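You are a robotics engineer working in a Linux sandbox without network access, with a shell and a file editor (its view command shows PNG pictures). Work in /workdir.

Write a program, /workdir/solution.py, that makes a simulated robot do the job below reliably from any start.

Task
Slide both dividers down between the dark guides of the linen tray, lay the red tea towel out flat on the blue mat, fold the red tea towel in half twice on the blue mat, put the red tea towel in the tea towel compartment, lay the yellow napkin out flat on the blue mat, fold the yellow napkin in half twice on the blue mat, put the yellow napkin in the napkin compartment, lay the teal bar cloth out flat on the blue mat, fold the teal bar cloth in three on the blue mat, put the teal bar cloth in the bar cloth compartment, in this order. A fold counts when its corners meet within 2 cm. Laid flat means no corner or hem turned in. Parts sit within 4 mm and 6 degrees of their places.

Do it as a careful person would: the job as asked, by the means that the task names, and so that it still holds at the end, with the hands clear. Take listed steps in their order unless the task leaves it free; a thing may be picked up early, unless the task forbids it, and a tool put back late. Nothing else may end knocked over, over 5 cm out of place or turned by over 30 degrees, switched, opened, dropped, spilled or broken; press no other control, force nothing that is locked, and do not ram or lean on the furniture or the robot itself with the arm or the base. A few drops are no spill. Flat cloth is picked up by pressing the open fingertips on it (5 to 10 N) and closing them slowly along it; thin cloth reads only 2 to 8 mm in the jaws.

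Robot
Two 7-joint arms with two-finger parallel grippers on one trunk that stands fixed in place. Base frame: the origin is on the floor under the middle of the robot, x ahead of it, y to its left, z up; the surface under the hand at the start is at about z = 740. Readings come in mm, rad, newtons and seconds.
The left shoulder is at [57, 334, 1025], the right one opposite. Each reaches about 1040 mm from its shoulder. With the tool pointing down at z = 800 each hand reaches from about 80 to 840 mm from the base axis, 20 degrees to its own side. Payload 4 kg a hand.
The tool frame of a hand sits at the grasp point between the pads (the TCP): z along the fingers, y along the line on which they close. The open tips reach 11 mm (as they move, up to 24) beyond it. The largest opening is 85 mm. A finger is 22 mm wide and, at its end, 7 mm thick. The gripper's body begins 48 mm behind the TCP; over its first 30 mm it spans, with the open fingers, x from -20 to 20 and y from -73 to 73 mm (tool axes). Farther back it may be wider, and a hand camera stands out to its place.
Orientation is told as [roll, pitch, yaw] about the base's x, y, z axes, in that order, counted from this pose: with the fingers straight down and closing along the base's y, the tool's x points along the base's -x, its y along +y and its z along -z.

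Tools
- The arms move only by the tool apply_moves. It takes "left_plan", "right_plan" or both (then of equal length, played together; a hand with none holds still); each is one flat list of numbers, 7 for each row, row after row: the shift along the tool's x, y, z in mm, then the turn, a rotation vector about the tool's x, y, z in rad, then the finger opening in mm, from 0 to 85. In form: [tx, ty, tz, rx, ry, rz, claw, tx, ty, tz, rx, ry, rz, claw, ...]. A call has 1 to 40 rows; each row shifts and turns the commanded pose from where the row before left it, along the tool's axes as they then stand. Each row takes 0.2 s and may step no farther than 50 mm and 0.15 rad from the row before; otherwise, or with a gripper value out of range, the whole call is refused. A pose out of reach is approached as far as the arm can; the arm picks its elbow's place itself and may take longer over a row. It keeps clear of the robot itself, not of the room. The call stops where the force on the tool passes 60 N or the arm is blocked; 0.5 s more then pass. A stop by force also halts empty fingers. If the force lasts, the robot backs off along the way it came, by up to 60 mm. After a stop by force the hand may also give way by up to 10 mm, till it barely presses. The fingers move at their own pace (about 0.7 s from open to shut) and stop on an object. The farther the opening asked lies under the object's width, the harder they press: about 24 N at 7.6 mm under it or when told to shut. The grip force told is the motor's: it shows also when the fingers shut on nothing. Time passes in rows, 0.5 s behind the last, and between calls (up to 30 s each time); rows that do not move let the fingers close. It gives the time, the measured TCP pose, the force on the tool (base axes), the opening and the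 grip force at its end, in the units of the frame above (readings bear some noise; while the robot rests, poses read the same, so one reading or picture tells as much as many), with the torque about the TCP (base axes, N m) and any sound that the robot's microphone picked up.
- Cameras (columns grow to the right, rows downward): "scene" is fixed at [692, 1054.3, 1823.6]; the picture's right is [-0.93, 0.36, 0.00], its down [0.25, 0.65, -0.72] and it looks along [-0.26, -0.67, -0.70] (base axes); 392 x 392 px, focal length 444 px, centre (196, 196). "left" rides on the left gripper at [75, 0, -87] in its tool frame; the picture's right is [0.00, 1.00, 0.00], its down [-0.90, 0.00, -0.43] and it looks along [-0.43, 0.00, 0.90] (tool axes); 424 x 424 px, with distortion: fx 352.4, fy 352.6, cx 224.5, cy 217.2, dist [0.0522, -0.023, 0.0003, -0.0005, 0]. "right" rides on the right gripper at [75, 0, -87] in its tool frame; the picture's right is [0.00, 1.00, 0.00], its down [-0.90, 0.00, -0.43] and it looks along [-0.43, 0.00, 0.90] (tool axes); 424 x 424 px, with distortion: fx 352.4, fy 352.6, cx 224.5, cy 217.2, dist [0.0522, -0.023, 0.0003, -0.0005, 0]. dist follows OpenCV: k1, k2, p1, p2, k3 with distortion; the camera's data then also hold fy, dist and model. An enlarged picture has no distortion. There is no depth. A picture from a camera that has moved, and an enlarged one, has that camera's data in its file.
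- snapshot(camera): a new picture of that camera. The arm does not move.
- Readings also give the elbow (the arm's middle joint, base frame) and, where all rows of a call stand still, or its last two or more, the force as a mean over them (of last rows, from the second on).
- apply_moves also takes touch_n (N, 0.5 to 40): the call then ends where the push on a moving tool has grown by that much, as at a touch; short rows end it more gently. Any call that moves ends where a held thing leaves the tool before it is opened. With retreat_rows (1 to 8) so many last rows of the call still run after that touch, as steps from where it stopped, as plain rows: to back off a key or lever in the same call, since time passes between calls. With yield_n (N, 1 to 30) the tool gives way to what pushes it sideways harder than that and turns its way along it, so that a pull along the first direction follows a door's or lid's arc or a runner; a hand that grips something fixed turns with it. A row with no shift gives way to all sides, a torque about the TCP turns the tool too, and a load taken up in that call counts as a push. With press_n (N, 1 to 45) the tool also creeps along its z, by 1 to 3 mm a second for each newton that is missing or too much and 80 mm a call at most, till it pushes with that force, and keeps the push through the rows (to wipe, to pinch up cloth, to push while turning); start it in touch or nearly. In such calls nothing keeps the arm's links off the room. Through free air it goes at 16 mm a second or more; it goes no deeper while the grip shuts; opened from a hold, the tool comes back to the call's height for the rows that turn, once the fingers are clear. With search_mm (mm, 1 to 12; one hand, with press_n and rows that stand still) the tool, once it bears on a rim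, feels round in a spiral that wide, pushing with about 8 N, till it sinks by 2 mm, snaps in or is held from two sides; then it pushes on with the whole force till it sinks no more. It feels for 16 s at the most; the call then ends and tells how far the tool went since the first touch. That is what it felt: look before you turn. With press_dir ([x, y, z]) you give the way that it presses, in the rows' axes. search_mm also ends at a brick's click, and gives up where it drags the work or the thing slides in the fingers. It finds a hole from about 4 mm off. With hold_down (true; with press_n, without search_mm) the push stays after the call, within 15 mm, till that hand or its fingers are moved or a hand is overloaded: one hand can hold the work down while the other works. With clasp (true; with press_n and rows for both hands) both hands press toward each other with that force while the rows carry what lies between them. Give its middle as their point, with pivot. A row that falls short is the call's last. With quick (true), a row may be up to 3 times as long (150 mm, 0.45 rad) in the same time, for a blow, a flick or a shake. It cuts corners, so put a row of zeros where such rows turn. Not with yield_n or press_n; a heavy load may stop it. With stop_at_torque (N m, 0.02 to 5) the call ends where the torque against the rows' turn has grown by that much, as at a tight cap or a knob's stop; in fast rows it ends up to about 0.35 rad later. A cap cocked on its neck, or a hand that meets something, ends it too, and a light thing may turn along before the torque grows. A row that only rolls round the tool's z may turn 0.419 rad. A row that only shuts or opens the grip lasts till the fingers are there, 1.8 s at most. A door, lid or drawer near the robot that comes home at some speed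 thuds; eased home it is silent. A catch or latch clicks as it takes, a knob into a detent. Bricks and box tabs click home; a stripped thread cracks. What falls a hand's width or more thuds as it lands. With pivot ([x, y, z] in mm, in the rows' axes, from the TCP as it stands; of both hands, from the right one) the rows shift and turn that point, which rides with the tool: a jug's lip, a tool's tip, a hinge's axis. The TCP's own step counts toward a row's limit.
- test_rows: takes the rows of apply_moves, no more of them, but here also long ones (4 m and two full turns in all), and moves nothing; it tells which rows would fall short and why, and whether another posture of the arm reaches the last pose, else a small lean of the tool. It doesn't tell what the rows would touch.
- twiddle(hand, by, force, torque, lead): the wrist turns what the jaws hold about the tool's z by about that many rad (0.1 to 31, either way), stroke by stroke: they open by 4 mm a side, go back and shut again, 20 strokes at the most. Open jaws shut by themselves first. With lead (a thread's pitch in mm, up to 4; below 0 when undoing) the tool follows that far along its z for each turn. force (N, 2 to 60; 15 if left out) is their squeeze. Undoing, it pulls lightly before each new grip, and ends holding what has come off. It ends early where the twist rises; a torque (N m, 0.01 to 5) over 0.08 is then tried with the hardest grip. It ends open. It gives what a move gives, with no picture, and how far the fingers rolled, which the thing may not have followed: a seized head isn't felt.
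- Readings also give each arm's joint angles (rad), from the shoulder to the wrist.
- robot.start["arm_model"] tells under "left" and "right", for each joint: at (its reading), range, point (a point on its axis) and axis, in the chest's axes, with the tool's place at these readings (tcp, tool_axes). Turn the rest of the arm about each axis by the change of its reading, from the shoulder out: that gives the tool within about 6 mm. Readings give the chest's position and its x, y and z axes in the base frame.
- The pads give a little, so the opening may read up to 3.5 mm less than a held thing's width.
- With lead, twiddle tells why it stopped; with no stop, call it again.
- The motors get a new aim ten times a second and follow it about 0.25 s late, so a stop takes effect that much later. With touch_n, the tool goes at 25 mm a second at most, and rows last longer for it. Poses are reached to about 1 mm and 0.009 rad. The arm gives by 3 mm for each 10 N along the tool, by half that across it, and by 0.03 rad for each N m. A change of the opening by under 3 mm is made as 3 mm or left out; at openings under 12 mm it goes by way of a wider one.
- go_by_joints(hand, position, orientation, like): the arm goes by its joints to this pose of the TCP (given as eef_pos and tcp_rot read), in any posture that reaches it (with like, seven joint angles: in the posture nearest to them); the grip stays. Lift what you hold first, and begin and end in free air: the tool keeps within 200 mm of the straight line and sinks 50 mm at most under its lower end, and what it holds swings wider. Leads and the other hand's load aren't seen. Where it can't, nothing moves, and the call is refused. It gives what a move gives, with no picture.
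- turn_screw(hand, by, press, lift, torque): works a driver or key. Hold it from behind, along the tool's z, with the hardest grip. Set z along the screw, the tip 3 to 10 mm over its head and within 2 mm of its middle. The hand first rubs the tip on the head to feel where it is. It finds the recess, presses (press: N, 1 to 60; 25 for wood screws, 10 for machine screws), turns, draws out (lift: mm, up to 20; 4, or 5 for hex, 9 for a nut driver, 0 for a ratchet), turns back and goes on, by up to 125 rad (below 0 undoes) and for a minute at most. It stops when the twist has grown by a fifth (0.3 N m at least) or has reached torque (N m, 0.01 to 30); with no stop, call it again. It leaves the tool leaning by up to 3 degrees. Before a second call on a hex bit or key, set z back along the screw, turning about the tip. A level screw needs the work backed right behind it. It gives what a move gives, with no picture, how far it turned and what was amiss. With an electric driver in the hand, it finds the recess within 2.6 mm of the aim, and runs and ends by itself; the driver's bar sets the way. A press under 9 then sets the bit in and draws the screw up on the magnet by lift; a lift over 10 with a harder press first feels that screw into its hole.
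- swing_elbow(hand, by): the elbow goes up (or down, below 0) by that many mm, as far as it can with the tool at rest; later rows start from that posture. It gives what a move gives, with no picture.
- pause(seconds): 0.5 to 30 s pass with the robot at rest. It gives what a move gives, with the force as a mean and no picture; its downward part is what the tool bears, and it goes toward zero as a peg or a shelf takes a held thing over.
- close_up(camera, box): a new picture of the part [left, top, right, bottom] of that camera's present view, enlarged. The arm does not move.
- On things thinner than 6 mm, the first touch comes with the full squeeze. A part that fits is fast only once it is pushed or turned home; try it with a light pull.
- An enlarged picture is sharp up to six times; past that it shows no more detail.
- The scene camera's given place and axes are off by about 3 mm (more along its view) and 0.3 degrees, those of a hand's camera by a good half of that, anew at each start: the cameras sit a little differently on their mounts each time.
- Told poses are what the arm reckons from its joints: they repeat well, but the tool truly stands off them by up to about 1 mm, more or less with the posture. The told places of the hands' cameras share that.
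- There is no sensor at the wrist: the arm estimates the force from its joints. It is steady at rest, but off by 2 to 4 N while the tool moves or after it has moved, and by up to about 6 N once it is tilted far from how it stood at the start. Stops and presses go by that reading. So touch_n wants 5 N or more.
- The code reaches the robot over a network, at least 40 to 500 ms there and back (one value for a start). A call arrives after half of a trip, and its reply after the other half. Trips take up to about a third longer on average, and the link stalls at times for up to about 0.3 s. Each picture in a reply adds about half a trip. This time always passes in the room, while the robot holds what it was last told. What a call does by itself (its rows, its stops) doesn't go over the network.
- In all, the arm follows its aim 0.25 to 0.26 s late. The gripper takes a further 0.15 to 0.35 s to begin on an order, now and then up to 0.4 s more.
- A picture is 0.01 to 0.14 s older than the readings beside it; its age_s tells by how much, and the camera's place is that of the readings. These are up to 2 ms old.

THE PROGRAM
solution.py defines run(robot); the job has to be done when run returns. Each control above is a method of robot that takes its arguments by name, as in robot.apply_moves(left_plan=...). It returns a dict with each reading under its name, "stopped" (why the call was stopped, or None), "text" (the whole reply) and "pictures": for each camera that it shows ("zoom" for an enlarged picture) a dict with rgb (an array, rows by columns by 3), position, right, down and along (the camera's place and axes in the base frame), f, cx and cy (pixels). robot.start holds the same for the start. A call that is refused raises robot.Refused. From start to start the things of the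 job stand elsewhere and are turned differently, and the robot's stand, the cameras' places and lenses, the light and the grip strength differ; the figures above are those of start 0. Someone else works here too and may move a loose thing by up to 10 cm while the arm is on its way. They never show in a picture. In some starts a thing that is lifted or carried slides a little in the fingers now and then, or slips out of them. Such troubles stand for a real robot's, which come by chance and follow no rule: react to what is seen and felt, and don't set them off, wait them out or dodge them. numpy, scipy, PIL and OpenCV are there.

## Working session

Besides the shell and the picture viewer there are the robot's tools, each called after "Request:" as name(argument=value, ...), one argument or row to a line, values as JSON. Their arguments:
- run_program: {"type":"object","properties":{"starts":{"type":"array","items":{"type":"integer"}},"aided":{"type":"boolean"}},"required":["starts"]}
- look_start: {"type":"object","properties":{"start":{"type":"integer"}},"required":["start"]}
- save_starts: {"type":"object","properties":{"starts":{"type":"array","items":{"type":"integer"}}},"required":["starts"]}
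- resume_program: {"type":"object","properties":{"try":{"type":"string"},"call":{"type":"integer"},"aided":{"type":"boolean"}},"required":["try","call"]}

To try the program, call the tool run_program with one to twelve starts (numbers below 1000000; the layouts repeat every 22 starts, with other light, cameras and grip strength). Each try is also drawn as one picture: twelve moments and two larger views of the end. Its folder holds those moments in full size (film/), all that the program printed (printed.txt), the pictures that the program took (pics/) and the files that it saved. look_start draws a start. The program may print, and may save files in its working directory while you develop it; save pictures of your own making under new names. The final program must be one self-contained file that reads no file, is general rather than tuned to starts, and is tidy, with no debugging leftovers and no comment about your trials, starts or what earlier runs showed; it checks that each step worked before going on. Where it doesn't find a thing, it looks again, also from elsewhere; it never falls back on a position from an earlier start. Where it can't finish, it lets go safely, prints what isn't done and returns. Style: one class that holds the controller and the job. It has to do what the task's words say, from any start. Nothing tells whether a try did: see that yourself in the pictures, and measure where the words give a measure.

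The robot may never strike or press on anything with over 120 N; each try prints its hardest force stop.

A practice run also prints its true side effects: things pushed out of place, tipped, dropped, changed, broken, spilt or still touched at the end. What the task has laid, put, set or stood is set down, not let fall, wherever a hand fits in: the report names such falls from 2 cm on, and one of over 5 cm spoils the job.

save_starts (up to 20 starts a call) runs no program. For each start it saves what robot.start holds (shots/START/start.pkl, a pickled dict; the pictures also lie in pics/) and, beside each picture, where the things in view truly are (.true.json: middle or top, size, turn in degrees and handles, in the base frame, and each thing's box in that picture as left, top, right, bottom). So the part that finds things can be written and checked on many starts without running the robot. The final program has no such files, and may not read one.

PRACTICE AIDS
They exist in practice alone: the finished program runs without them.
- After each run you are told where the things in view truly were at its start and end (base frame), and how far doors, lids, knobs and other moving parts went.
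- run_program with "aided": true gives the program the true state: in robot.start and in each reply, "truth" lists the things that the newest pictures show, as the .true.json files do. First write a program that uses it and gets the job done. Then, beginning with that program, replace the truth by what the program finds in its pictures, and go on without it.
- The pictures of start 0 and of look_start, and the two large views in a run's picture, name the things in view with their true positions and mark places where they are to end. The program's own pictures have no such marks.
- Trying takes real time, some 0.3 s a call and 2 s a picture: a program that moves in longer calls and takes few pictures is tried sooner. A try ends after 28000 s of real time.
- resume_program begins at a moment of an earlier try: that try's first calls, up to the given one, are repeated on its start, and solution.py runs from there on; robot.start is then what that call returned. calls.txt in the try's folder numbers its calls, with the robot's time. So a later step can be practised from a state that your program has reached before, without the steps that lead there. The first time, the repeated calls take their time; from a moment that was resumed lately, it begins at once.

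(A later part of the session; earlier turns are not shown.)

```bash
cd /workdir; sed -n 340,392p dev/p1_head.py; sed -n 1,16p dev/p2_core.py; cat dev/p5_fold.py dev/p6_flow.py
```

```text
# A box is the vector [x, y, z, yaw, pitch, roll].  A view is a camera's place, a level, and the
# points on that level behind the outline of what the camera sees of bamboo.

def box_axes(box):
    return Rotation.from_euler("ZYX", box[3:]).as_matrix()


def box_corners(box, size):
    return box[:3] + np.array(list(itertools.product((-0.5, 0.5), repeat=3))) * size @ box_axes(box).T


def footprint(box, size):
    return cv2.convexHull(box_corners(box, size)[:, :2].astype(np.float32))[:, 0].astype(float)


def off_box(views, box, size):
    """How far each point of the views lies outside a box's outline."""
    corners, distances = box_corners(box, size), []
    for eye, z, points in views:
        shadow = eye[:2] + (corners[:, :2] - eye[:2]) * (eye[2] - z) / (eye[2] - corners[:, 2:])
        hull = shadow[cv2.convexHull(shadow.astype(np.float32), returnPoints=False)[:, 0]]
        out = -normal((np.roll(hull, -1, 0) - hull).T)
        out /= np.linalg.norm(out, axis=0)
        distances.append((points @ out - (hull * out.T).sum(1)).max(1))
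    return np.concatenate(distances)


def fit_box(views, box, size, free, scales):
    """The box that fits the views best when its `free` entries may change, with ever less regard for strays."""
    box, units = box.copy(), np.array([1, 1, 1, 0.007, 0.007, 0.05])[free]

    def misfit(x):
        trial = box.copy()
        trial[free] += x * units
        return np.r_[off_box(views, trial, size), 0.05 * x]

    for scale in scales:
        box[free] += units * optimize.least_squares(misfit, np.zeros(len(free)), loss="arctan", f_scale=scale, max_nfev=15, ftol=1e-4).x
    return box


def view_of(pic, mask, seen, places, z):
    contours = cv2.findContours(mask.astype(np.uint8), cv2.RETR_EXTERNAL, cv2.CHAIN_APPROX_NONE)[0]
    columns, rows = np.vstack([np.zeros((0, 1, 2), int), *contours])[::3, 0].T
    inside = ndimage.binary_erosion(seen, iterations=4)[rows, columns]
    return pic["position"], z, places[rows[inside], columns[inside]]


def without(views, dropped):
    parts = np.split(dropped, np.cumsum([len(points) for _, _, points in views])[:-1])
    return [(eye, z, points[~part]) for (eye, z, points), part in zip(views, parts)]


class LinenJob:
    def __init__(self, robot):
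        self.robot = robot
        self.reading = robot.start
        self.grip = {hand: 85.0 for hand in HANDS}
        self.mount = {hand: np.zeros(6) for hand in HANDS}
        self.mat = np.array([440., 0.])
        self.mat_turn = 0.0
        self.level = 742.0
        self.tray = self.tray_as_shown = None
        self.obstacles = []
        self.variant = {}
        self.random = np.random.default_rng(0)

    # ------------------------------------------------------------------ moving

    # ------------------------------------------------------------------ folding

    @staticmethod
    def facing(quad, way):
        """A figure's corners, beginning with the two of the side that lies farthest along a way."""
        return np.roll(quad, -np.argmax((quad + np.roll(quad, -1, 0)) @ way), 0)

    def lift_in_half(self, quad, trail):
        """Lift a cloth by its middle line and trail it down doubled, with the fold toward `trail`."""
        quad = self.facing(quad, trail)
        middles = (quad[[0, 1]] + quad[[3, 2]]) / 2
        along, width = unit(middles[1] - middles[0]), np.linalg.norm(middles[1] - middles[0])
        depth = np.linalg.norm(quad[0] + quad[1] - quad[2] - quad[3]) / 4
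        opening = 42
        hang = depth - opening / 2
        middle = self.mat + [70 + depth / 2 - MAT_SIZE[0] / 2, min(MAT_SIZE[1] / 2 - width / 2 - 10, 50)]
        way, _ = self.plan_lay([(spot, normal(along)) for spot in middles + [13 * along, -13 * along]], -trail, width - 27,
                               [(trail, middle + (depth / 2 - 22) * trail, 0)],
                               [(hang + 85, hang + 30, 0), (hang + 60, hang - 10, 0.1), (hang, hang - 16, 0.2), (hang / 2, hang / 2 - 5, 0.3), (0, 10, 0.4)])
        if way and self.pinch(way[0], opening) and self.move(*way[2:6]) and self.hook("hung", "left") and self.move(*way[5:], step=25):
            self.hook("laid", "left")
            self.let_go(HANDS, 24)
        else:
            self.give_up_hold(HANDS)

    def ends_of(self, quad, out, spine):
        """A strip's corners: the end toward `out`, then the other, each with its corner at the spine first."""
        quad = self.facing(quad, out)
        return quad[[0, 1, 3, 2]] if (quad[0] - quad[1]) @ spine > 0 else quad[[1, 0, 2, 3]]

    def scoop(self, hand, ends, inset, least, opening, bite, rock):
        """Take a strip's end flat between the pads, `inset` from its open side.  True if they stay `least` apart.

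        The other hand lifts the strip by its spine, so that the lower finger can slide under every layer."""
        def under(aside, reach, height=1.5, width=opening):
            spot = ends[1] + aside * across - reach * out
            pose = pose_at(spot, self.level + height + 6, yaws_across(hand, spot, out)[0], 1.03 * out)
            return shifted(pose, width / 2 * np.r_[-np.cos(1.03) * out, np.sin(1.03)] + tip_rise(width) * axes_of(pose)[:, 2])

        helper, breadth, depth, back, lift = OTHER[hand], np.linalg.norm(ends[0] - ends[1]), 28, 68, 42
        out, across = unit(ends[0] + ends[1] - ends[2] - ends[3]), unit(ends[0] - ends[1])
        spot = ends[0] + back * unit(ends[2] - ends[0]) - (bite / 2 - 7) * across
        yaw = max(yaws_across(helper, spot, normal(out)), key=lambda yaw: heading(yaw) @ out)
        hold = eased({helper: pose_at(spot, self.level + 20, yaw, -0.15 * out + rock * across)}, 20)[0][helper]
        self.travel({hand: under(breadth + 18, -70, 90), **eased({helper: at_height(hold, self.level + 70)})[0]}, opening)
        if not self.pinch({helper: hold}, bite, {helper: -across}, [*-10 * across, lift, 0, *-0.2 * out - rock * across]):
            self.let_go([helper])
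            return False
        self.move({hand: under(breadth + 18, -10, 20)}, {hand: under(breadth + 18, depth)}, step=30)
        self.move({hand: under(breadth - 52, depth)}, step=12)
        self.hook("lift")
        self.nudge([helper], [*10 * across, 5 - lift], step=14)
        if self.variant.get("unpinch"):
            self.work_fingers([helper], [0, 0, 0, 14, 20, 26, 32, 32], {helper: -across}, 5)
        self.set_fingers([helper], *[self.grip[helper]] * 4, press_n=5, hold_down=True)
        self.hook("pinned")
        self.move({hand: under(inset, depth)}, step=12)
        self.hook("in")
        self.play([{hand: under(inset, depth, 2.5, opening * share)} for share in (1, 1, 0.75, 0.5, 0.25, 0, 0, 0)], 0)
        self.nudge([helper], [0, 0, 8])
        self.set_fingers([helper], 32)
        self.move(*[{helper: shifted(self.pose(helper), [*-away * out, up])} for away, up in ((20, 50), (120, 140))])
        self.hook("held", hand)
        if self.width(hand) >= least:
            return True
        self.play([{hand: under(inset, depth, 2.5, opening * share)} for share in (0, 0, 0.25, 0.5, 0.75, 1, 1)], opening)
        self.move({hand: under(inset, -30, 4)}, {hand: under(inset, -60, 80)}, step=20)
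        return False

    def fold_end_over(self, colour, quad, spine):
        """Take a strip's left end over onto its right end."""
        ends = self.ends_of(quad, LEFTWARD, spine)
        if not self.scoop("left", ends, inset=36, least=1.0, opening=56, bite=42, rock=0.1):
            return
        self.move(self.view_poses(["right"], ends[2:].mean(0), 30, 280), grip=85)
        shape = self.shape_in([self.picture("right")], colour, quad.mean(0))
        if shape is None:
            return self.give_up_hold(["left"])
        ends, start = self.ends_of(quad_of(shape["outline"])[0], LEFTWARD, spine), self.pose("left")
        back = unit(ends[1] - ends[3])
        held = 28
        end = start[:2] - ((start[:2] - ends[3]) @ back - held) * back
        self.hook("ends", ends, held, end)
        self.move({"right": self.rest_pose("right")})
        half = np.linalg.norm(end - start[:2]) / 2
        keys = [(0.08, 0.3 * half + 10, 0.75), (0.3, 0.76 * half + 9, 0.3), (0.6, 0.76 * half + 9, 0), (0.85, 0.4 * half + 18, -0.3), (1, 18, -0.4)]
        way = [eased({"left": pose_at(start[:2] + share * (end - start[:2]), self.level + z, start[3], lean * back)})[0] for share, z, lean in keys]
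        if self.move(*way, step=28):
            self.hook("end")
            return self.let_go(["left"], 50)
        self.give_up_hold(["left"])

    def fold_in_three(self, quad, forth):
        """Pinch a cloth a third of the way in and lay that line on the far hem, so that its three leaves zigzag."""
        quad = self.facing(quad, forth)
        far, near = quad[:2], quad[[3, 2]]
        along = unit(far[1] - far[0])
        forth, drafts = -normal(along), []
        keys = [(1 / 3, 0, 0, 20), (0.54, 48, 0, 4), (0.66, 58, 0.1, 2), (0.8, 46, 0.3, 2), (0.89, 20, 0.4, 4)]
        for hands in itertools.permutations(HANDS):
            for yaws in itertools.product(*[yaws_across(hand, spot, forth) for hand, spot in zip(hands, near)]):
                drafts.append(([({hand: pose_at(spot, self.level + z, yaw, lean * forth)
                                  for hand, spot, yaw in zip(hands, near + share * (far - near) + [15 * along, -15 * along], yaws)}, rocking)
                                for share, z, lean, rocking in keys], 0))
        way, _ = best_way(drafts)
        if way and self.pinch(way[0], 56, dict.fromkeys(HANDS, forth), [*8 * forth, 25]) and self.move(*way[1:], step=20):
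            self.hook("end")
            self.let_go(HANDS, 30)
        else:
            self.give_up_hold(HANDS)

    # ------------------------------------------------------------------ putting away

    def slide(self, quad, by):
        """Slide a folded cloth along the mat under the left hand's fingertips."""
        front = self.facing(quad, by)[:2]
        spot = front.mean(0) - 30 * unit(by)
        pose = pose_at(spot, self.level + 70, yaws_across("left", spot, front[1] - front[0])[0])
        self.travel({"left": pose}, 60)
        self.move({"left": at_height(pose, self.level + 30)})
        self.move({"left": at_height(pose, self.level + 8)}, step=5, touch_n=6)
        self.set_fingers(["left"], *[60] * 5, press_n=5)
        self.nudge(["left"], by, step=12, press_n=5)
        self.nudge(["left"], [0, 0, 60], step=30)

    def compartment(self, colour):
        return self.tray[:2] + np.mean(CLOTHS[colour]["compartment"]) * heading(self.tray[3])

    def carry(self, colour, quad, spine):
        """Take a folded cloth by its open end and trail it into its compartment.  True if it was set down there.

        The hand leans as it did in taking it: so the leaves land as they lay."""
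        ends, inset = self.ends_of(quad, -LEFTWARD, spine), 46
        if not self.scoop("right", ends, inset, least=2.6, opening=56, bite=46, rock=0.2):
            return False
        self.move({"left": self.rest_pose("left")})
        edge, far = (ends[k + 1] + inset * unit(ends[k] - ends[k + 1]) for k in (0, 2))
        start, out, length = self.pose("right"), unit(edge - far), np.linalg.norm(edge - far)
        hang, floor, drafts = length - 24, self.level + 6, []
        last_lean = np.interp(270 - hang, [40, 60, 80, 100, 125, 150], [0, 0.3, 0.5, 0.63, 0.88, 1])
        for turn in (0, np.pi, -np.pi):
            trail = -normal(heading(wrapped(self.tray[3], np.pi) + turn))
            first = self.compartment(colour) + (edge - quad.mean(0) + 5 * spine) @ normal(out) * normal(trail) - 130 * trail
            yaw = start[3] + turn + wrapped(bearing(trail) - bearing(out) - turn)
            stations = [pose_at(start[:2] - 0.2 * hang * out, self.level + 0.5 * hang, start[3], out),
                        pose_at(start[:2] - 0.6 * hang * out, floor + hang + 60, start[3], 0.7 * out)]
            stations += [pose_at(first + along * trail, floor + z, yaw, lean * trail) for along, z, lean in
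                         ((25, hang + 60, 0.7), (32, hang + 10, 1.03), (hang / 2 + 20, hang / 2 + 15, 1.03),
                          (hang - 20, 50, min(last_lean + 0.3, 1.03)), (hang, 15, last_lean))]
            drafts.append(([({"right": pose}, 0.6) for pose in stations], 0.1 * abs(turn)))
        way, _ = best_way(drafts)
        if not (way and self.move(*way[:3], step=30) and self.move(*way[3:], step=25) and self.holds(["right"])):
            self.give_up_hold(["right"])
            return False
        self.hook("end", "right")
        self.let_go(["right"], 40)
        return True

    def carry_strip(self, colour, quad):
        """Squeeze a long, narrow pad across near both its ends, and set it down in its compartment.  True if it was set down there."""
        def holding(middle, along, z):
            return {hand: pose_at(middle + SIDE[hand] * 66 * along, self.level + z, SIDE[hand] * OUTWARD + bearing(along) - np.pi / 2,
                                  SIDE[hand] * leans[hand] * along) for hand in HANDS}

        quad = self.facing(quad, LEFTWARD)
        start = quad.mean(0), unit(quad[:2].mean(0) - quad[2:].mean(0))
        goal = self.compartment(colour), normal(heading(wrapped(self.tray[3], np.pi)))
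        leans = {"left": 0.05, "right": 0.05}
        while leans["left"] < 0.8 and max(faults(holding(*goal, z)).max() for z in (10, 110)) > 0:
            leans["left"] += 0.05
        if not self.pinch(holding(*start, 0), 85, pile=22):
            self.let_go(HANDS, 85)
            return False
        if not (self.move(*[eased(holding(*place, 110))[0] for place in (start, goal)], step=30)
                and self.move(holding(*goal, 22), step=15) and self.holds(HANDS)):
            self.give_up_hold()
            return False
        self.hook("end", "right")
        self.set_fingers(HANDS, 68)
        self.nudge(HANDS, [0, 0, 90], step=20)
        return True

    def hook(self, tag, *what):
        return True

    # ------------------------------------------------------------------ the job

    def flat_quad(self, shape, size, leeway):
        """The corners of a cloth that lies flat on the mat, else None."""
        quad, misfit = quad_of(shape["outline"])
        sides = np.sort(np.linalg.norm(quad - np.roll(quad, 1, 0), axis=1))
        blunt = max(np.linalg.norm(shape["outline"] - corner, axis=1).min() for corner in quad)
        flaws = [abs(1 - shape["area"] / size.prod()) / 0.055, misfit / 15, blunt / 11, np.abs(np.repeat(np.sort(size), 2) - sides).max() / 24]
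        return quad if max(flaws) < 1 + leeway and self.on_mat(quad, 6 + 200 * leeway).all() else None

    def folded_quad(self, shape, size, leeway):
        """The corners of a folded cloth whose leaves lie square on each other, else None."""
        quad, misfit = quad_of(shape["outline"])
        excess = np.sort(cv2.minAreaRect(shape["outline"].astype(np.float32))[1]) - np.sort(size)
        flaws = [abs(1 - shape["area"] / size.prod()) / 0.25, misfit / 30, np.abs(excess).max() / 32]
        return quad if max(flaws) < 1 + leeway else None

    def is_put_away(self, colour, size):
        """Whether the folded cloth lies squarely on the floor of its compartment."""
        middle = self.compartment(colour)
        self.travel(self.view_poses(["right"], middle, 50, 260), 85)
        places = grid(middle, 220)
        tint, seen = sample(self.picture("right"), places, self.level + 14)
        patch = distance_to(distance_to(ndimage.binary_opening(colour_masks(tint, colour)[1] & seen, iterations=2)) > 20) > 20
        if not patch.any():
            return False
        points = places[main_part(patch, patch)]
        inside = (points - self.tray[:2]) @ box_axes(self.tray)[:2, :2]
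        low, high = CLOTHS[colour]["compartment"]
        beyond = max(low - inside[:, 0].min(), inside[:, 0].max() - high, np.abs(inside[:, 1]).max() - INSIDE[1] / 2)
        excess = np.sort(cv2.minAreaRect(points.astype(np.float32))[1]) - np.sort(size)
        self.hook("put", beyond, excess, len(points) / size.prod())
        return beyond < 12 and np.abs(excess).max() < 50

    def put_away(self, colour, quad, size):
        """Take the folded cloth a step toward its compartment.  True once it lies there."""
        if self.tray_has_moved():
            self.find_tray()
        if CLOTHS[colour]["leaves"] == 3:
            return self.carry_strip(colour, quad) and self.is_put_away(colour, size)
        room = self.facing(quad, -LEFTWARD)[:2, 1].mean() - footprint(self.tray, TRAY)[:, 1].max()
        if room < 160:
            self.slide(quad, (178 - room) * LEFTWARD)
            return False
        return self.carry(colour, quad, AHEAD) and self.is_put_away(colour, size)

    def do_cloth(self, colour):
        """Spread a cloth, fold it and put it away.

        After each step, its outline on the mat tells whether the step is done, or can be tried again.
        If it shows neither, the work on this cloth begins anew."""
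        whole = np.array(CLOTHS[colour]["size"])
        if CLOTHS[colour]["leaves"] == 3:
            steps = [(whole, lambda quad: self.fold_in_three(quad, AHEAD))]
            folded = whole / [1, 3]
        else:
            steps = [(whole, lambda quad: self.lift_in_half(quad, AHEAD)), (whole / [1, 2], lambda quad: self.fold_end_over(colour, quad, AHEAD))]
            folded = whole / 2
        steps.append((folded, lambda quad: self.put_away(colour, quad, folded)))
        shape = None
        for attempt in range(12):
            if not self.open_in_air(shape or self.find_cloth(colour), colour):
                self.give_up_hold()
            stages = [0]
            for _ in range(9):
                shape = self.look_at_mat(colour)
                matches = [(stage, (self.folded_quad if stage else self.flat_quad)(shape, steps[stage][0], 0.05 * attempt))
                           for stage in stages if shape and shape["whole"]]
                stage, quad = next((match for match in matches if match[1] is not None), (0, None))
                self.hook("stage", stage, quad)
                if quad is None:
                    break
                if steps[stage][1](quad):
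                    return
                stages, shape = range(stage, min(stage + 2, len(steps))), None
            for hand in HANDS:
                self.travel({hand: self.rest_pose(hand)}, 85)
                self.take_posture(hand)
        raise Stuck(f"the {CLOTHS[colour]['name']} does not come out neat")

    def set_up(self):
        for hand in HANDS:
            self.take_posture(hand)
        self.find_mat()
        self.find_tray()

    def run(self):
        steps = [("finding the mat and the tray", self.set_up, ())]
        steps += [(f"fitting divider {number}", self.fit_divider, (slot,)) for number, slot in enumerate(SLOTS, 1)]
        steps += [(f"folding and putting away the {cloth['name']}", self.do_cloth, (colour,)) for colour, cloth in CLOTHS.items()]
        try:
            while steps:
                steps[0][1](*steps[0][2])
                steps.pop(0)
        except (Stuck, self.robot.Refused) as trouble:
            print(f"Stopped: {trouble}.  Not done: {'; '.join(name for name, _, _ in steps)}.")
            self.give_up_hold()
        else:
            self.travel({hand: self.rest_pose(hand) for hand in HANDS}, 85)
            print("The dividers are in, and the three cloths lie folded in their compartments.")


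def run(robot):
    LinenJob(robot).run()
```

```bash
cd /workdir; cat dev/p4_cloth.py
```

```text
    # ------------------------------------------------------------------ handling cloth

    def work_fingers(self, hands, widths, draws, force):
        """Press the fingertips on the cloth and take them through the widths.

        A hand with a way in `draws` moves so that its finger on that side stays in its place."""
        for _ in range(3):
            now, first = self.poses(hands), min(self.width(hand) for hand in hands)
            path = [{hand: shifted(now[hand], [*draws.get(hand, np.zeros(2)) * (first - width) / 2, tip_rise(first) - tip_rise(width)])
                     for hand in hands} for width in widths]
            downward = {"press_dir": (-axes_of(*now.values())[2]).tolist()} if len(now) == 1 else {}
            if self.play(path, widths, press_n=force, **downward):
                return
            reached = min(self.width(hand) for hand in hands)
            widths = [reached] * 3 + [width for width in widths[:-1] if (width - reached) * (widths[-1] - reached) > 0] + widths[-1:]

    def pinch(self, poses, opening, draws={}, lift=(0, 0, 30), pile=0.0):
        """Pinch the cloth at the given poses and raise it a little.  True if every hand has it.

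        A hand that comes up empty tries again, with a wider bite, where its fingers met."""
        def at(height):
            return {hand: at_height(pose, self.level + height + pile * (height > 10) + 11 * np.sin(np.linalg.norm(pose[4:])) - tip_rise(opening))
                    for hand, pose in poses.items()}

        hands = list(poses)
        if not self.travel(eased(at(65), 20)[0], opening):
            return False
        for _ in range(3):
            if not self.move(at(32)):
                break
            self.move(at(7), step=5, touch_n=7)
            if any(self.pose(hand)[2] > pose[2] and self.force(hand)[2] > 4 for hand, pose in at(16).items()):
                break
            self.work_fingers(poses, [opening] * 5 + [*np.arange(opening - 5, 12, -5), 0, 0, 0], draws, 10)
            shut = {hand: at_height(pose, max(pose[2], self.level + 5)) for hand, pose in self.poses(hands).items()}
            self.move({hand: shifted(pose, lift) for hand, pose in shut.items()})
            if self.holds(hands):
                return True
            poses, opening, draws = {hand: shut[hand] for hand in hands if not self.holds([hand])}, min(opening + 8, 85), {}
            self.grip.update(dict.fromkeys(poses, opening))
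            self.move({**shut, **at(32)})
        return False

    def holds(self, hands):
        return all(self.width(hand) > 0.6 for hand in hands)

    def let_go(self, hands, opening=36.0):
        self.set_fingers(hands, opening)
        self.nudge(hands, [0, 0, 60], step=30)

    def give_up_hold(self, hands=HANDS):
        """Trail whatever the hands still hold down on the mat, and let go."""
        hands = sorted(hands, key=lambda hand: (self.holds([hand]), self.pose(hand)[2]))
        for hand in hands:
            pose = self.pose(hand)
            if hand == hands[-1] and self.holds([hand]):
                height = pose[2] - self.level
                toward = unit(self.mat - pose[:2]) * min(height, np.linalg.norm(self.mat - pose[:2]) + 60) * (height > 70)
                self.move(eased({hand: pose_at(pose[:2] + toward, self.level + 25, pose[3])})[0], step=30)
            self.set_fingers([hand], 50)
            self.nudge([hand], [0, 0, 30] - 50 * axes_of(self.pose(hand))[:, 2], step=30)
            self.move({hand: self.rest_pose(hand)})

    def plan_lay(self, holds, inward, span, landings, profile, face=1):
        """A way to lift a cloth by two holds, keep them `span` apart and trail it down, with its cost.

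        A hold is a spot and the direction in which the fingers close.  The cloth lies toward `inward`.
        The profile gives the way down as (distance to go, height, lean)."""
        drafts = []
        for (left, right), (trail, end, price) in itertools.product((holds, holds[::-1]), landings):
            line, centre = left[0] - right[0], (left[0] + right[0]) / 2
            outward = -face * np.sign(cross(line, inward)) * normal(line)
            turn = wrapped(bearing(trail) - bearing(outward))
            top, height = end - profile[0][0] * trail, profile[0][1]
            keys = [(centre, 0, 0, np.linalg.norm(line), 0, 20), (centre, 60, 0, span - 3, 0, 4),
                    ((2 * centre + top) / 3, max(height * 0.6, 80), 0.25, span - 3, 0, 1),
                    ((centre + 2 * top) / 3, height * 0.9, 0.65, span - 3, 0, 1), (top, height, 1, span - 3, 0, 1)]
            keys += [(end - back * trail, z, 1, span, lean, 1 if back else 8) for back, z, lean in profile]
            for yaws in itertools.product(yaws_across("left", *left), yaws_across("right", *right)):
                stations = [({hand: pose_at(middle + SIDE[hand] * apart / 2 * heading(bearing(line) + turn * share),
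                                            self.level + z, yaw + turn * share, lean * trail)
                              for hand, yaw in zip(HANDS, yaws)}, rocking) for middle, z, share, apart, lean, rocking in keys]
                drafts.append((stations, price + 0.1 * abs(turn)))
        return best_way(drafts)

    def line_of_hands(self):
        return self.pose("left")[:2] - self.pose("right")[:2]

    def tension(self):
        return (self.force("right") - self.force("left"))[:2] @ unit(self.line_of_hands()) / 2

    def stretch(self, longest):
        """Part the hands till the cloth between them is just taut; gives by how much they have parted."""
        line = self.line_of_hands()
        for _ in range(3 * (self.tension() < 3.5)):
            room = longest - np.linalg.norm(self.line_of_hands())
            parted = {hand: shifted(self.pose(hand), SIDE[hand] * room / 2 * unit(line)) for hand in HANDS}
            if room < 5 or self.move(parted, step=5, touch_n=5) or self.tension() > 1.8 or not self.holds(HANDS):
                break
        return self.line_of_hands() - line - (1.5 * np.clip(self.tension(), 0, 14) + 2) * unit(line)

    # ------------------------------------------------------------------ spreading
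    # The cloth is hung up by a pinch in its middle.  A corner that hangs out is taken flat between the
    # pads, and the free hand runs down its hem to the next corner.  So no corner gets a crease.

    def work_place(self):
        return np.array([self.mat[0], np.clip(0, self.mat[1] - 110, self.mat[1] + 20)])

    def is_free(self, spot):
        """Whether fingers can come down on a spot: on the table or in a compartment, and clear of the divider rest."""
        along, across = (spot - self.tray[:2]) @ box_axes(self.tray)[:2, :2]
        if abs(across) < INSIDE[1] / 2 - 40 and abs(along) < INSIDE[0] / 2 - 40:
            return np.abs(along - np.array(SLOTS)).min() > 40
        return spot[0] > self.mat[0] - MAT_SIZE[0] / 2 - 5 and all(
            depth_in(box, spot) < -28 for box in self.obstacles + [footprint(self.tray, TRAY)])

    def find_cloth(self, colour):
        """The shape of a cloth, wherever it lies."""
        for middle in self.sightings(lambda pic, places: patch_of(pic, colour, places, self.level + 10)[0]):
            hand = "left" if middle[1] > -100 else "right"
            for _ in range(2):
                self.travel(self.view_poses([hand], middle, 10), 85)
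                shape = self.shape_in([self.picture(hand)], colour, middle)
                if shape is None or shape["whole"]:
                    break
                middle = shape["middle"]
            if shape is not None:
                return shape
        raise Stuck(f"the {CLOTHS[colour]['name']} is not to be seen")

    def hang_up(self, shape, colour):
        """Pinch a cloth off its middle, so that one corner hangs lowest, and hold it up over the mat.

        Gives the hand that has it, or None."""
        outline, diagonal, drafts = shape["outline"], np.hypot(*CLOTHS[colour]["size"]), []
        offsets = (outline[::12] - shape["middle"]) * self.random.uniform(0.3, 0.5, (len(outline[::12]), 1))
        spots = shape["middle"] + offsets
        merits = np.array([min(depth_in(outline, spot), 30.) * self.is_free(spot) for spot in spots])
        merits += (merits > 12) * np.linalg.norm(offsets, axis=1) / 2
        for index in [*np.argsort(-merits)[:3], np.argmin(spots[:, 0] + 1000 * (merits <= 12))]:
            for hand, across in itertools.product(HANDS, (AHEAD, LEFTWARD)):
                for yaw in yaws_across(hand, spots[index], across) if merits[index] > 8 else ():
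                    stations = [(pose_at(spots[index], self.level, yaw), 20), (pose_at(spots[index], self.level + 60, yaw), 20),
                                (pose_at((3 * spots[index] + self.work_place()) / 4, self.level + 0.8 * diagonal, yaw), 1),
                                (pose_at(self.work_place(), self.level + min(diagonal, 420), SIDE[hand] * 0.85 * np.pi), 1)]
                    drafts.append(([({hand: pose}, rocking) for pose, rocking in stations], 0.3 * (hand == "right") - merits[index] / 100))
        way, _ = best_way(drafts, 6)
        if way is None:
            raise Stuck(f"the {CLOTHS[colour]['name']} is out of reach")
        (hand,) = way[0]
        self.travel({OTHER[hand]: self.rest_pose(OTHER[hand])})
        return hand if self.pinch(way[0], 44, pile=14) and self.move(*way[2:], step=35) and self.holds([hand]) else None

    def side_view(self, hand, colour, azimuth):
        """Look from the side at a cloth that hangs low over the mat.

        Gives the camera's place; for each downward tip of the outline, the lines of sight to it and
        to its edges; and a test that tells which places the cloth may fill."""
        axis, out = self.work_place(), heading(azimuth)
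        pose = pose_at(axis, self.level + 75, azimuth + SIDE[hand] * np.pi, 0.77 * out)
        self.move(eased({hand: shifted(pose, np.r_[265 * out, 118] - axes_of(pose) @ CAMERA)})[0], grip=85)
        pic = self.picture(hand)
        eye, places = pic["position"], grid((0, self.level + 60), (160, 120))
        xy, z = axis + places[..., :1] * normal(out), places[..., 1]
        behind = lifted(pic, xy, np.minimum(z, eye[2] - 1)[..., None], self.level)
        tint, seen = sample(pic, xy, z)
        seen &= np.linalg.norm(behind - xy, axis=-1) < 750
        maybe, sure = colour_masks(tint, colour)
        hides_mat = self.on_mat(behind, -6) & (tint[..., :2] @ MAT_TINT < 0.55 * MAT_TINT @ MAT_TINT)
        labels, _ = ndimage.label(ndimage.binary_opening(seen & (hides_mat | maybe & (distance_to(sure) < 24)), np.ones((2, 2))))
        parts = np.flatnonzero(np.bincount(labels[sure])[1:] > 40) + 1
        inner, tips = ndimage.binary_erosion(seen, iterations=3), []
        for label in parts:
            outline = outline_of(labels == label, places)
            heights = outline[:, 1] + 1e-6 * np.arange(len(outline))
            for index in np.flatnonzero(heights == ndimage.minimum_filter1d(heights, 31, mode="wrap")):
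                tip, *edges = points = outline[(index + np.array([0, -26, 26])) % len(outline)]
                if inner[tuple(np.round(tip - places[0, 0]).astype(int))] and cross(*(edges - tip)) < 60:
                    tips.append(np.c_[axis + points[:, :1] * normal(out), points[:, 1]] - eye)

        def may_fill(points):
            hits = eye + (points - eye) * ((axis - eye[:2]) @ out) / ((points - eye)[:, :2] @ out)[:, None]
            cells = np.c_[(hits[:, :2] - axis) @ normal(out), hits[:, 2]] - places[0, 0]
            return ndimage.map_coordinates(np.isin(labels, parts) | ~seen, cells.T, order=0, cval=1)

        self.hook("view", eye, tips)
        return eye, sorted(tips, key=lambda sights: sights[0, 2])[:5], may_fill

    def corner_holds(self, hand, colour):
        """The ways to take a corner of the cloth that hangs from the other hand.

        Each tells the holder's yaw that turns the corner's edge to this hand, the spot to take as seen from the
        holder, the hand's roll, the slant of the far hem, a cost, and what share of the fingers may meet cloth."""
        side, holder = SIDE[hand], self.pose(OTHER[hand])
        azimuths = sorted(side * np.array([0.75, 1.3, 1.85]), key=lambda azimuth: abs(azimuth - bearing(self.pose(hand)[4:])))
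        eyes, tips, tests = zip(*[self.side_view(hand, colour, azimuth) for azimuth in azimuths])
        lowest = min([eye[2] + found[0][0, 2] for eye, found in zip(eyes, tips) if found], default=0)
        for sights in itertools.product(*tips):
            tip, miss = meeting_point(eyes, [sight[0] for sight in sights])
            if miss > 4 or tip[2] < self.level + 8:
                continue
            hems, misfit = hems_at(tip, eyes, sights)
            for near, far in (hems, hems[::-1]):
                face, spot = np.cross(near, far), tip + 13 * near + 14 * far
                out = unit(normal(face[:2])) * np.sign(normal(face[:2]) @ (near - far)[:2])
                x, y, _ = axes_of(pose_at(spot, 0, bearing(out) + np.pi, 1.5 * out)).T
                roll = np.clip(np.arctan((face @ x) / (face @ y)), -0.6, 0.6)
                jaws = spot + (JAWS + [0, 0, 12]) @ axes_of(pose_at(spot, 0, bearing(out) + np.pi + roll, 1.5 * out)).T
                risk = np.all([may_fill(jaws) for may_fill in tests], 0).mean()
                cost = miss / 10 + 2 * misfit + 0.7 * far[2] + face[2] ** 2 + (tip[2] - lowest) / 60 + max(0, (holder[:2] - tip[:2]) @ out) / 80
                self.hook("tip", tip, miss, misfit, cost, risk, wrapped(side * 1.35 - bearing(out)))
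                for turn in wrapped(side * 1.35 - bearing(out)) + np.array([0, 2, -2]) * np.pi:
                    if wrist_room(OTHER[hand], shifted(holder, [0, 0, 0, turn])) > 0.25:
                        yield dict(yaw=holder[3] + turn, spot=spun(spot - holder[:3], turn), roll=roll, slant=np.arcsin(far[2]),
                                   cost=cost + 0.05 * abs(turn), risk=risk + 0.1 * (abs(turn) > 0.9))

    def turn_holder(self, holder, z, yaw, rise=0.0):
        """Hold the cloth at a height and a yaw, leaning so that the hand can still go up by `rise`, and let it settle."""
        self.move({holder: at_height(eased({holder: pose_at(self.work_place(), z + rise, yaw)})[0][holder], z)}, step=20)
        self.set_fingers([holder], *[0] * 6)

    def choose_corner(self, hand, colour):
        """Turn the hanging cloth till a corner shows that the fingers can reach freely.

        Gives the best way to take a tip, marked as sure if it is such a corner; None if no tip shows."""
        holder, options, yaws = OTHER[hand], [], []
        for _ in range(5):
            now = self.pose(holder)
            eye, tips, _ = self.side_view(hand, colour, SIDE[hand] * 0.75)
            rise = self.level + 60 - eye[2] - tips[0][0, 2] if tips else -90
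            if abs(rise) < 20 or now[2] + rise < self.level + 130:
                break
            self.turn_holder(holder, now[2] + rise, now[3], 80)
        for look in range(4):
            if yaws:
                unseen = [option for option in options if np.abs(wrapped(option["yaw"] - np.array(yaws))).min() > 0.4]
                if look > 1 and options and min([option["cost"] for option in unseen], default=2) > 1.5:
                    break
                unseen.append(dict(cost=1.9, yaw=SIDE[holder] * (0.2 * np.pi + (abs(yaws[-1]) + 0.9) % (1.5 * np.pi))))
                self.turn_holder(holder, self.pose(holder)[2], min(unseen, key=lambda option: option["cost"])["yaw"], 80)
            if not self.holds([holder]):
                return None
            yaws.append(self.pose(holder)[3])
            options = [option for option in options if abs(wrapped(option["yaw"] - yaws[-1])) > 0.4] + list(self.corner_holds(hand, colour))
            options.sort(key=lambda option: option["cost"] + 3 * option["risk"])
            for option in options:
                if option["risk"] < 0.12 + 0.05 * look and option["cost"] + 3 * option["risk"] < 1.45 + 0.1 * look:
                    return dict(option, sure=True)
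        return dict(options[0], sure=False) if options else None

    def take_tip(self, hand, colour, hold):
        """Take a tip of the cloth that the other hand holds up.  True if the hand has it."""
        holder, out = OTHER[hand], heading(SIDE[hand] * 1.35)
        self.hook("choice", hold)
        pose = pose_at(self.work_place() + hold["spot"][:2], self.level + 150, SIDE[hand] * (1.35 + np.pi) + hold["roll"], 1.5 * out)
        self.move({hand: shifted(pose, [*190 * out, 40])}, grip=38)
        self.turn_holder(holder, pose[2] - hold["spot"][2], hold["yaw"])
        pose[:3], ahead = self.pose(holder)[:3] + hold["spot"], axes_of(pose)[:, 2]
        self.move({hand: shifted(pose, -70 * ahead)}, {hand: shifted(pose, (12 if hold["sure"] else 20) * ahead)}, step=28)
        self.hook("at tip", hand)
        self.set_fingers([hand], 0)
        if not self.holds([hand]):
            self.move({hand: shifted(pose, -150 * ahead)})
        return self.holds([hand])

    def holds_one_layer(self, hand, colour):
        return self.holds([hand]) and self.width(hand) < CLOTHS[colour]["thickness"] + 0.3

    def tracing(self, hand, top, down, back):
        """The level pose of a hand at the hem that hangs from the other one."""
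        lean = np.clip(np.arctan2(down, back), 1.1, 1.38) if down > 150 else 1.38
        return {hand: pose_at(top[:2] + [0, SIDE[hand] * back], top[2] - down, SIDE[hand] * OUTWARD, (0, SIDE[hand] * lean))}

    def presenting(self, hand, colour, lean):
        """The pose from which a hand lets a cloth hang by its corner, with a hem toward the other hand."""
        z = self.level + np.hypot(*CLOTHS[colour]["size"]) + 20
        return eased({hand: pose_at(self.work_place(), z, SIDE[hand] * np.pi / 2, (0, SIDE[hand] * min(lean, 1.2)))}, 5)[0]

    def present(self, holder, colour, lean):
        """Let the cloth hang from one hand, with the other one open and ready beside it."""
        self.grip[OTHER[holder]] = 40
        self.move({**self.presenting(holder, colour, lean), **self.tracing(OTHER[holder], self.presenting(holder, colour, 0)[holder], 100, 190)}, step=30)
        self.set_fingers([holder], *[0] * 5)

    def hand_over(self, hand, colour):
        """Raise the hand that has a corner, rolling it with the cloth while the other one swings round and lets go."""
        other, side = OTHER[hand], SIDE[hand]
        low, high, top = self.pose(hand), self.pose(other), self.presenting(hand, colour, 0)[hand]
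        way = []
        for share in (1 / 3, 2 / 3, 1):
            pose = low + share * (pose_at(top, top[2], top[3] + side * (np.pi - 2.1), (0, side * 1.4)) - low)
            apart = min(np.linalg.norm(high[:3] - low[:3]) * (1 - 0.25 * share), 330 - 130 * share)
            swung = pose[:3] + [-apart * np.sin(2.1 * share), -35 * side * share, apart * np.cos(2.1 * share)]
            way.append(eased({hand: pose, other: np.r_[swung, high[3:]]})[0])
        if not self.move(*way, step=30):
            return False
        self.set_fingers([other], 50)
        self.nudge([other], [0, -side * 120, 30])
        return self.holds([hand])

    def trace_hem(self, hand, colour, lengths, held, lean):
        """Run loose jaws down the hem from the other hand, which has `held` of it, and take the next corner.

        Whether the hem is still between the pads is felt by shutting them.  They back away from it till they
        lose it, and so learn where to take it near its edge.  Gives which of the lengths it has, or None."""
        holder, gap = OTHER[hand], CLOTHS[colour]["thickness"] + 7
        self.present(holder, colour, lean)
        top = self.pose(holder)

        def at(along, back):
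            return self.tracing(hand, top, np.sqrt(along ** 2 - back ** 2), back)

        def slide(*stations):
            path = [self.poses([hand])] + self.path_through(stations, 18)
            self.play(path + path[-1:] * 4, [gap] * (len(path) + 3) + [0])
            self.hook("slid", hand)
            return self.holds([hand]) and self.width(hand) < gap - 2

        def slide_from_top(end, back, bow=8):
            self.move(self.tracing(hand, top, top[2] - self.pose(hand)[2], 170), self.tracing(hand, top, 30, 90), grip=40)
            self.move(at(30, -4), step=20)
            self.hook("enter", hand)
            return slide(at(end / 2, back / 2 - bow), at(end, back))

        length, end = lengths[0], lengths[0] - held - 20
        back = next((back for back in (0.3 * end - 40, 0.2 * end - 50) if self.holds([holder]) and slide_from_top(end, back)), None)
        if back is None:
            return None
        if lengths[-1] > length and slide(at(end + lengths[-1] - length, back + 16)):
            length, end, back = lengths[-1], end + lengths[-1] - length, back + 16
        if self.holds([hand]) or slide_from_top(end, back):
            while back < 150 and slide(at(end - 50, back - 8), at(end, back + 14)):
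                back += 14
        taken = any(slide_from_top(end, back - margin, bow) and self.holds_one_layer(hand, colour) for margin, bow in ((6, 10), (16, 20)))
        return length if taken else None

    def lay_out(self, tracer, colour, slant):
        """Draw the hem between the hands level and taut, trail the cloth down on the mat and let go.

        The hands lean far out at first, so that the pull goes through the very hem.  Then they tilt forward:
        as the hem goes slack, it falls away from the cloth.  The first corner lands as it lies in the jaws."""
        holder, now, (width, depth) = OTHER[tracer], self.poses(), CLOTHS[colour]["size"]
        span, room = np.linalg.norm(now[holder][:3] - now[tracer][:3]), max(MAT_SIZE[1] - width - 40, 0) / 2
        end = self.mat + [depth - 176, np.clip(60 - self.mat[1], 0, room)]
        cramped = {"left": 0, "right": np.interp(end[1] - width / 2 - footprint(self.tray, TRAY)[:, 1].max(), [80, 200], [0.45, 0])}
        wide = {holder: 1.45, tracer: max(slant, 0) + 0.5}
        low = {holder: 1.45, tracer: 0.45 - cramped[tracer]}
        aside = SIDE[holder] * (np.pi / 2 + 0.85 * np.clip(slant, 0, 0.9))
        landing = np.r_[aside + SIDE[holder] * np.pi / 2, (1 - cramped[holder]) * heading(aside)]

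        def station(to_go, z, span, tilt, leans, swing=np.pi / 2, landed=0.0):
            half = span / 2 * np.array([0, SIDE[holder] * np.sin(swing), np.cos(swing)])
            poses = {hand: shifted(tilted(pose_at(end - [to_go, 0], self.level + z, SIDE[hand] * yaw, (0, SIDE[hand] * leans[hand])), tilt), way * half)
                     for hand, yaw, way in ((holder, np.pi / 2, 1), (tracer, OUTWARD, -1))}
            poses[holder][3:] += landed * (landing - poses[holder][3:])
            return eased(poses)[0]

        def taut():
            return np.linalg.norm(self.line_of_hands() + self.stretch(width - 5))

        height = (now[holder][2] + now[tracer][2]) / 2 - self.level
        if not self.move(station(depth / 2, height + 10, span - 8, 0, {holder: 1.3, tracer: 1.3}, 0.8),
                         station(depth / 2, depth + 30, span - 8, 0, wide), step=30):
            return False
        span = taut()
        self.hook("taut", span)
        if not (self.holds(HANDS) and self.move(station(depth / 2 + 30, depth + 30, span, 0.8, wide), station(depth + 35, depth + 20, span - 2, 0.8, low), step=30)):
            return False
        span = taut()
        self.hook("taut", span)
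        way = [station(to_go, 18 + share * (depth - 36), span + 5 * landed, 0.7, low, landed=landed)
               for to_go, share, landed in ((depth + 20, 1, 0), (0.66 * depth + 28, 0.66, 0.4), (0.33 * depth + 30, 0.3, 0.8), (25, 0.04, 1), (0, 0, 1))]
        if not (self.holds(HANDS) and self.move(*way, step=30)):
            return False
        self.hook("down")
        self.set_fingers(HANDS, 21)
        drawn = shifted(self.pose(holder), [34, SIDE[holder] * (28 - 45 * cramped[holder]), 8])
        self.move({**station(-52, 16, span, 0.5, low, landed=1), holder: drawn},
                  {**station(-58, 80, span, 0.3, low, landed=1), holder: shifted(drawn, [0, 0, 70])}, step=20)
        return True

    def open_in_air(self, shape, colour):
        """Take a cloth up, get hold of both ends of a long hem and lay it down by these.

        A hold that proves not to be on a corner still serves to hang the cloth anew, with another tip lowest."""
        holder = self.hang_up(shape, colour)
        for _ in range(4):
            hold = holder and self.choose_corner(OTHER[holder], colour)
            if hold is None:
                return False
            if not self.take_tip(OTHER[holder], colour, hold):
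                continue
            lengths, slant = sorted(set(CLOTHS[colour]["size"])), hold["slant"]
            while True:
                holder, length = OTHER[holder], None
                if not self.hand_over(holder, colour):
                    return False
                sure = hold["sure"] and self.holds_one_layer(holder, colour)
                for lean, held in ((0.55, 26), (0.25, 46)) * sure:
                    length = self.trace_hem(OTHER[holder], colour, lengths, held, slant + lean)
                    if length is not None or not self.holds([holder]):
                        break
                if length is None or not self.holds(HANDS):
                    break
                if length == lengths[-1]:
                    return self.lay_out(OTHER[holder], colour, slant)
                lengths, slant = lengths[1:], 0
            if not self.holds([holder]):
                return False
            self.present(holder, colour, 0)
            self.turn_holder(holder, self.pose(holder)[2], SIDE[holder] * 0.85 * np.pi, 80)
        return False
```

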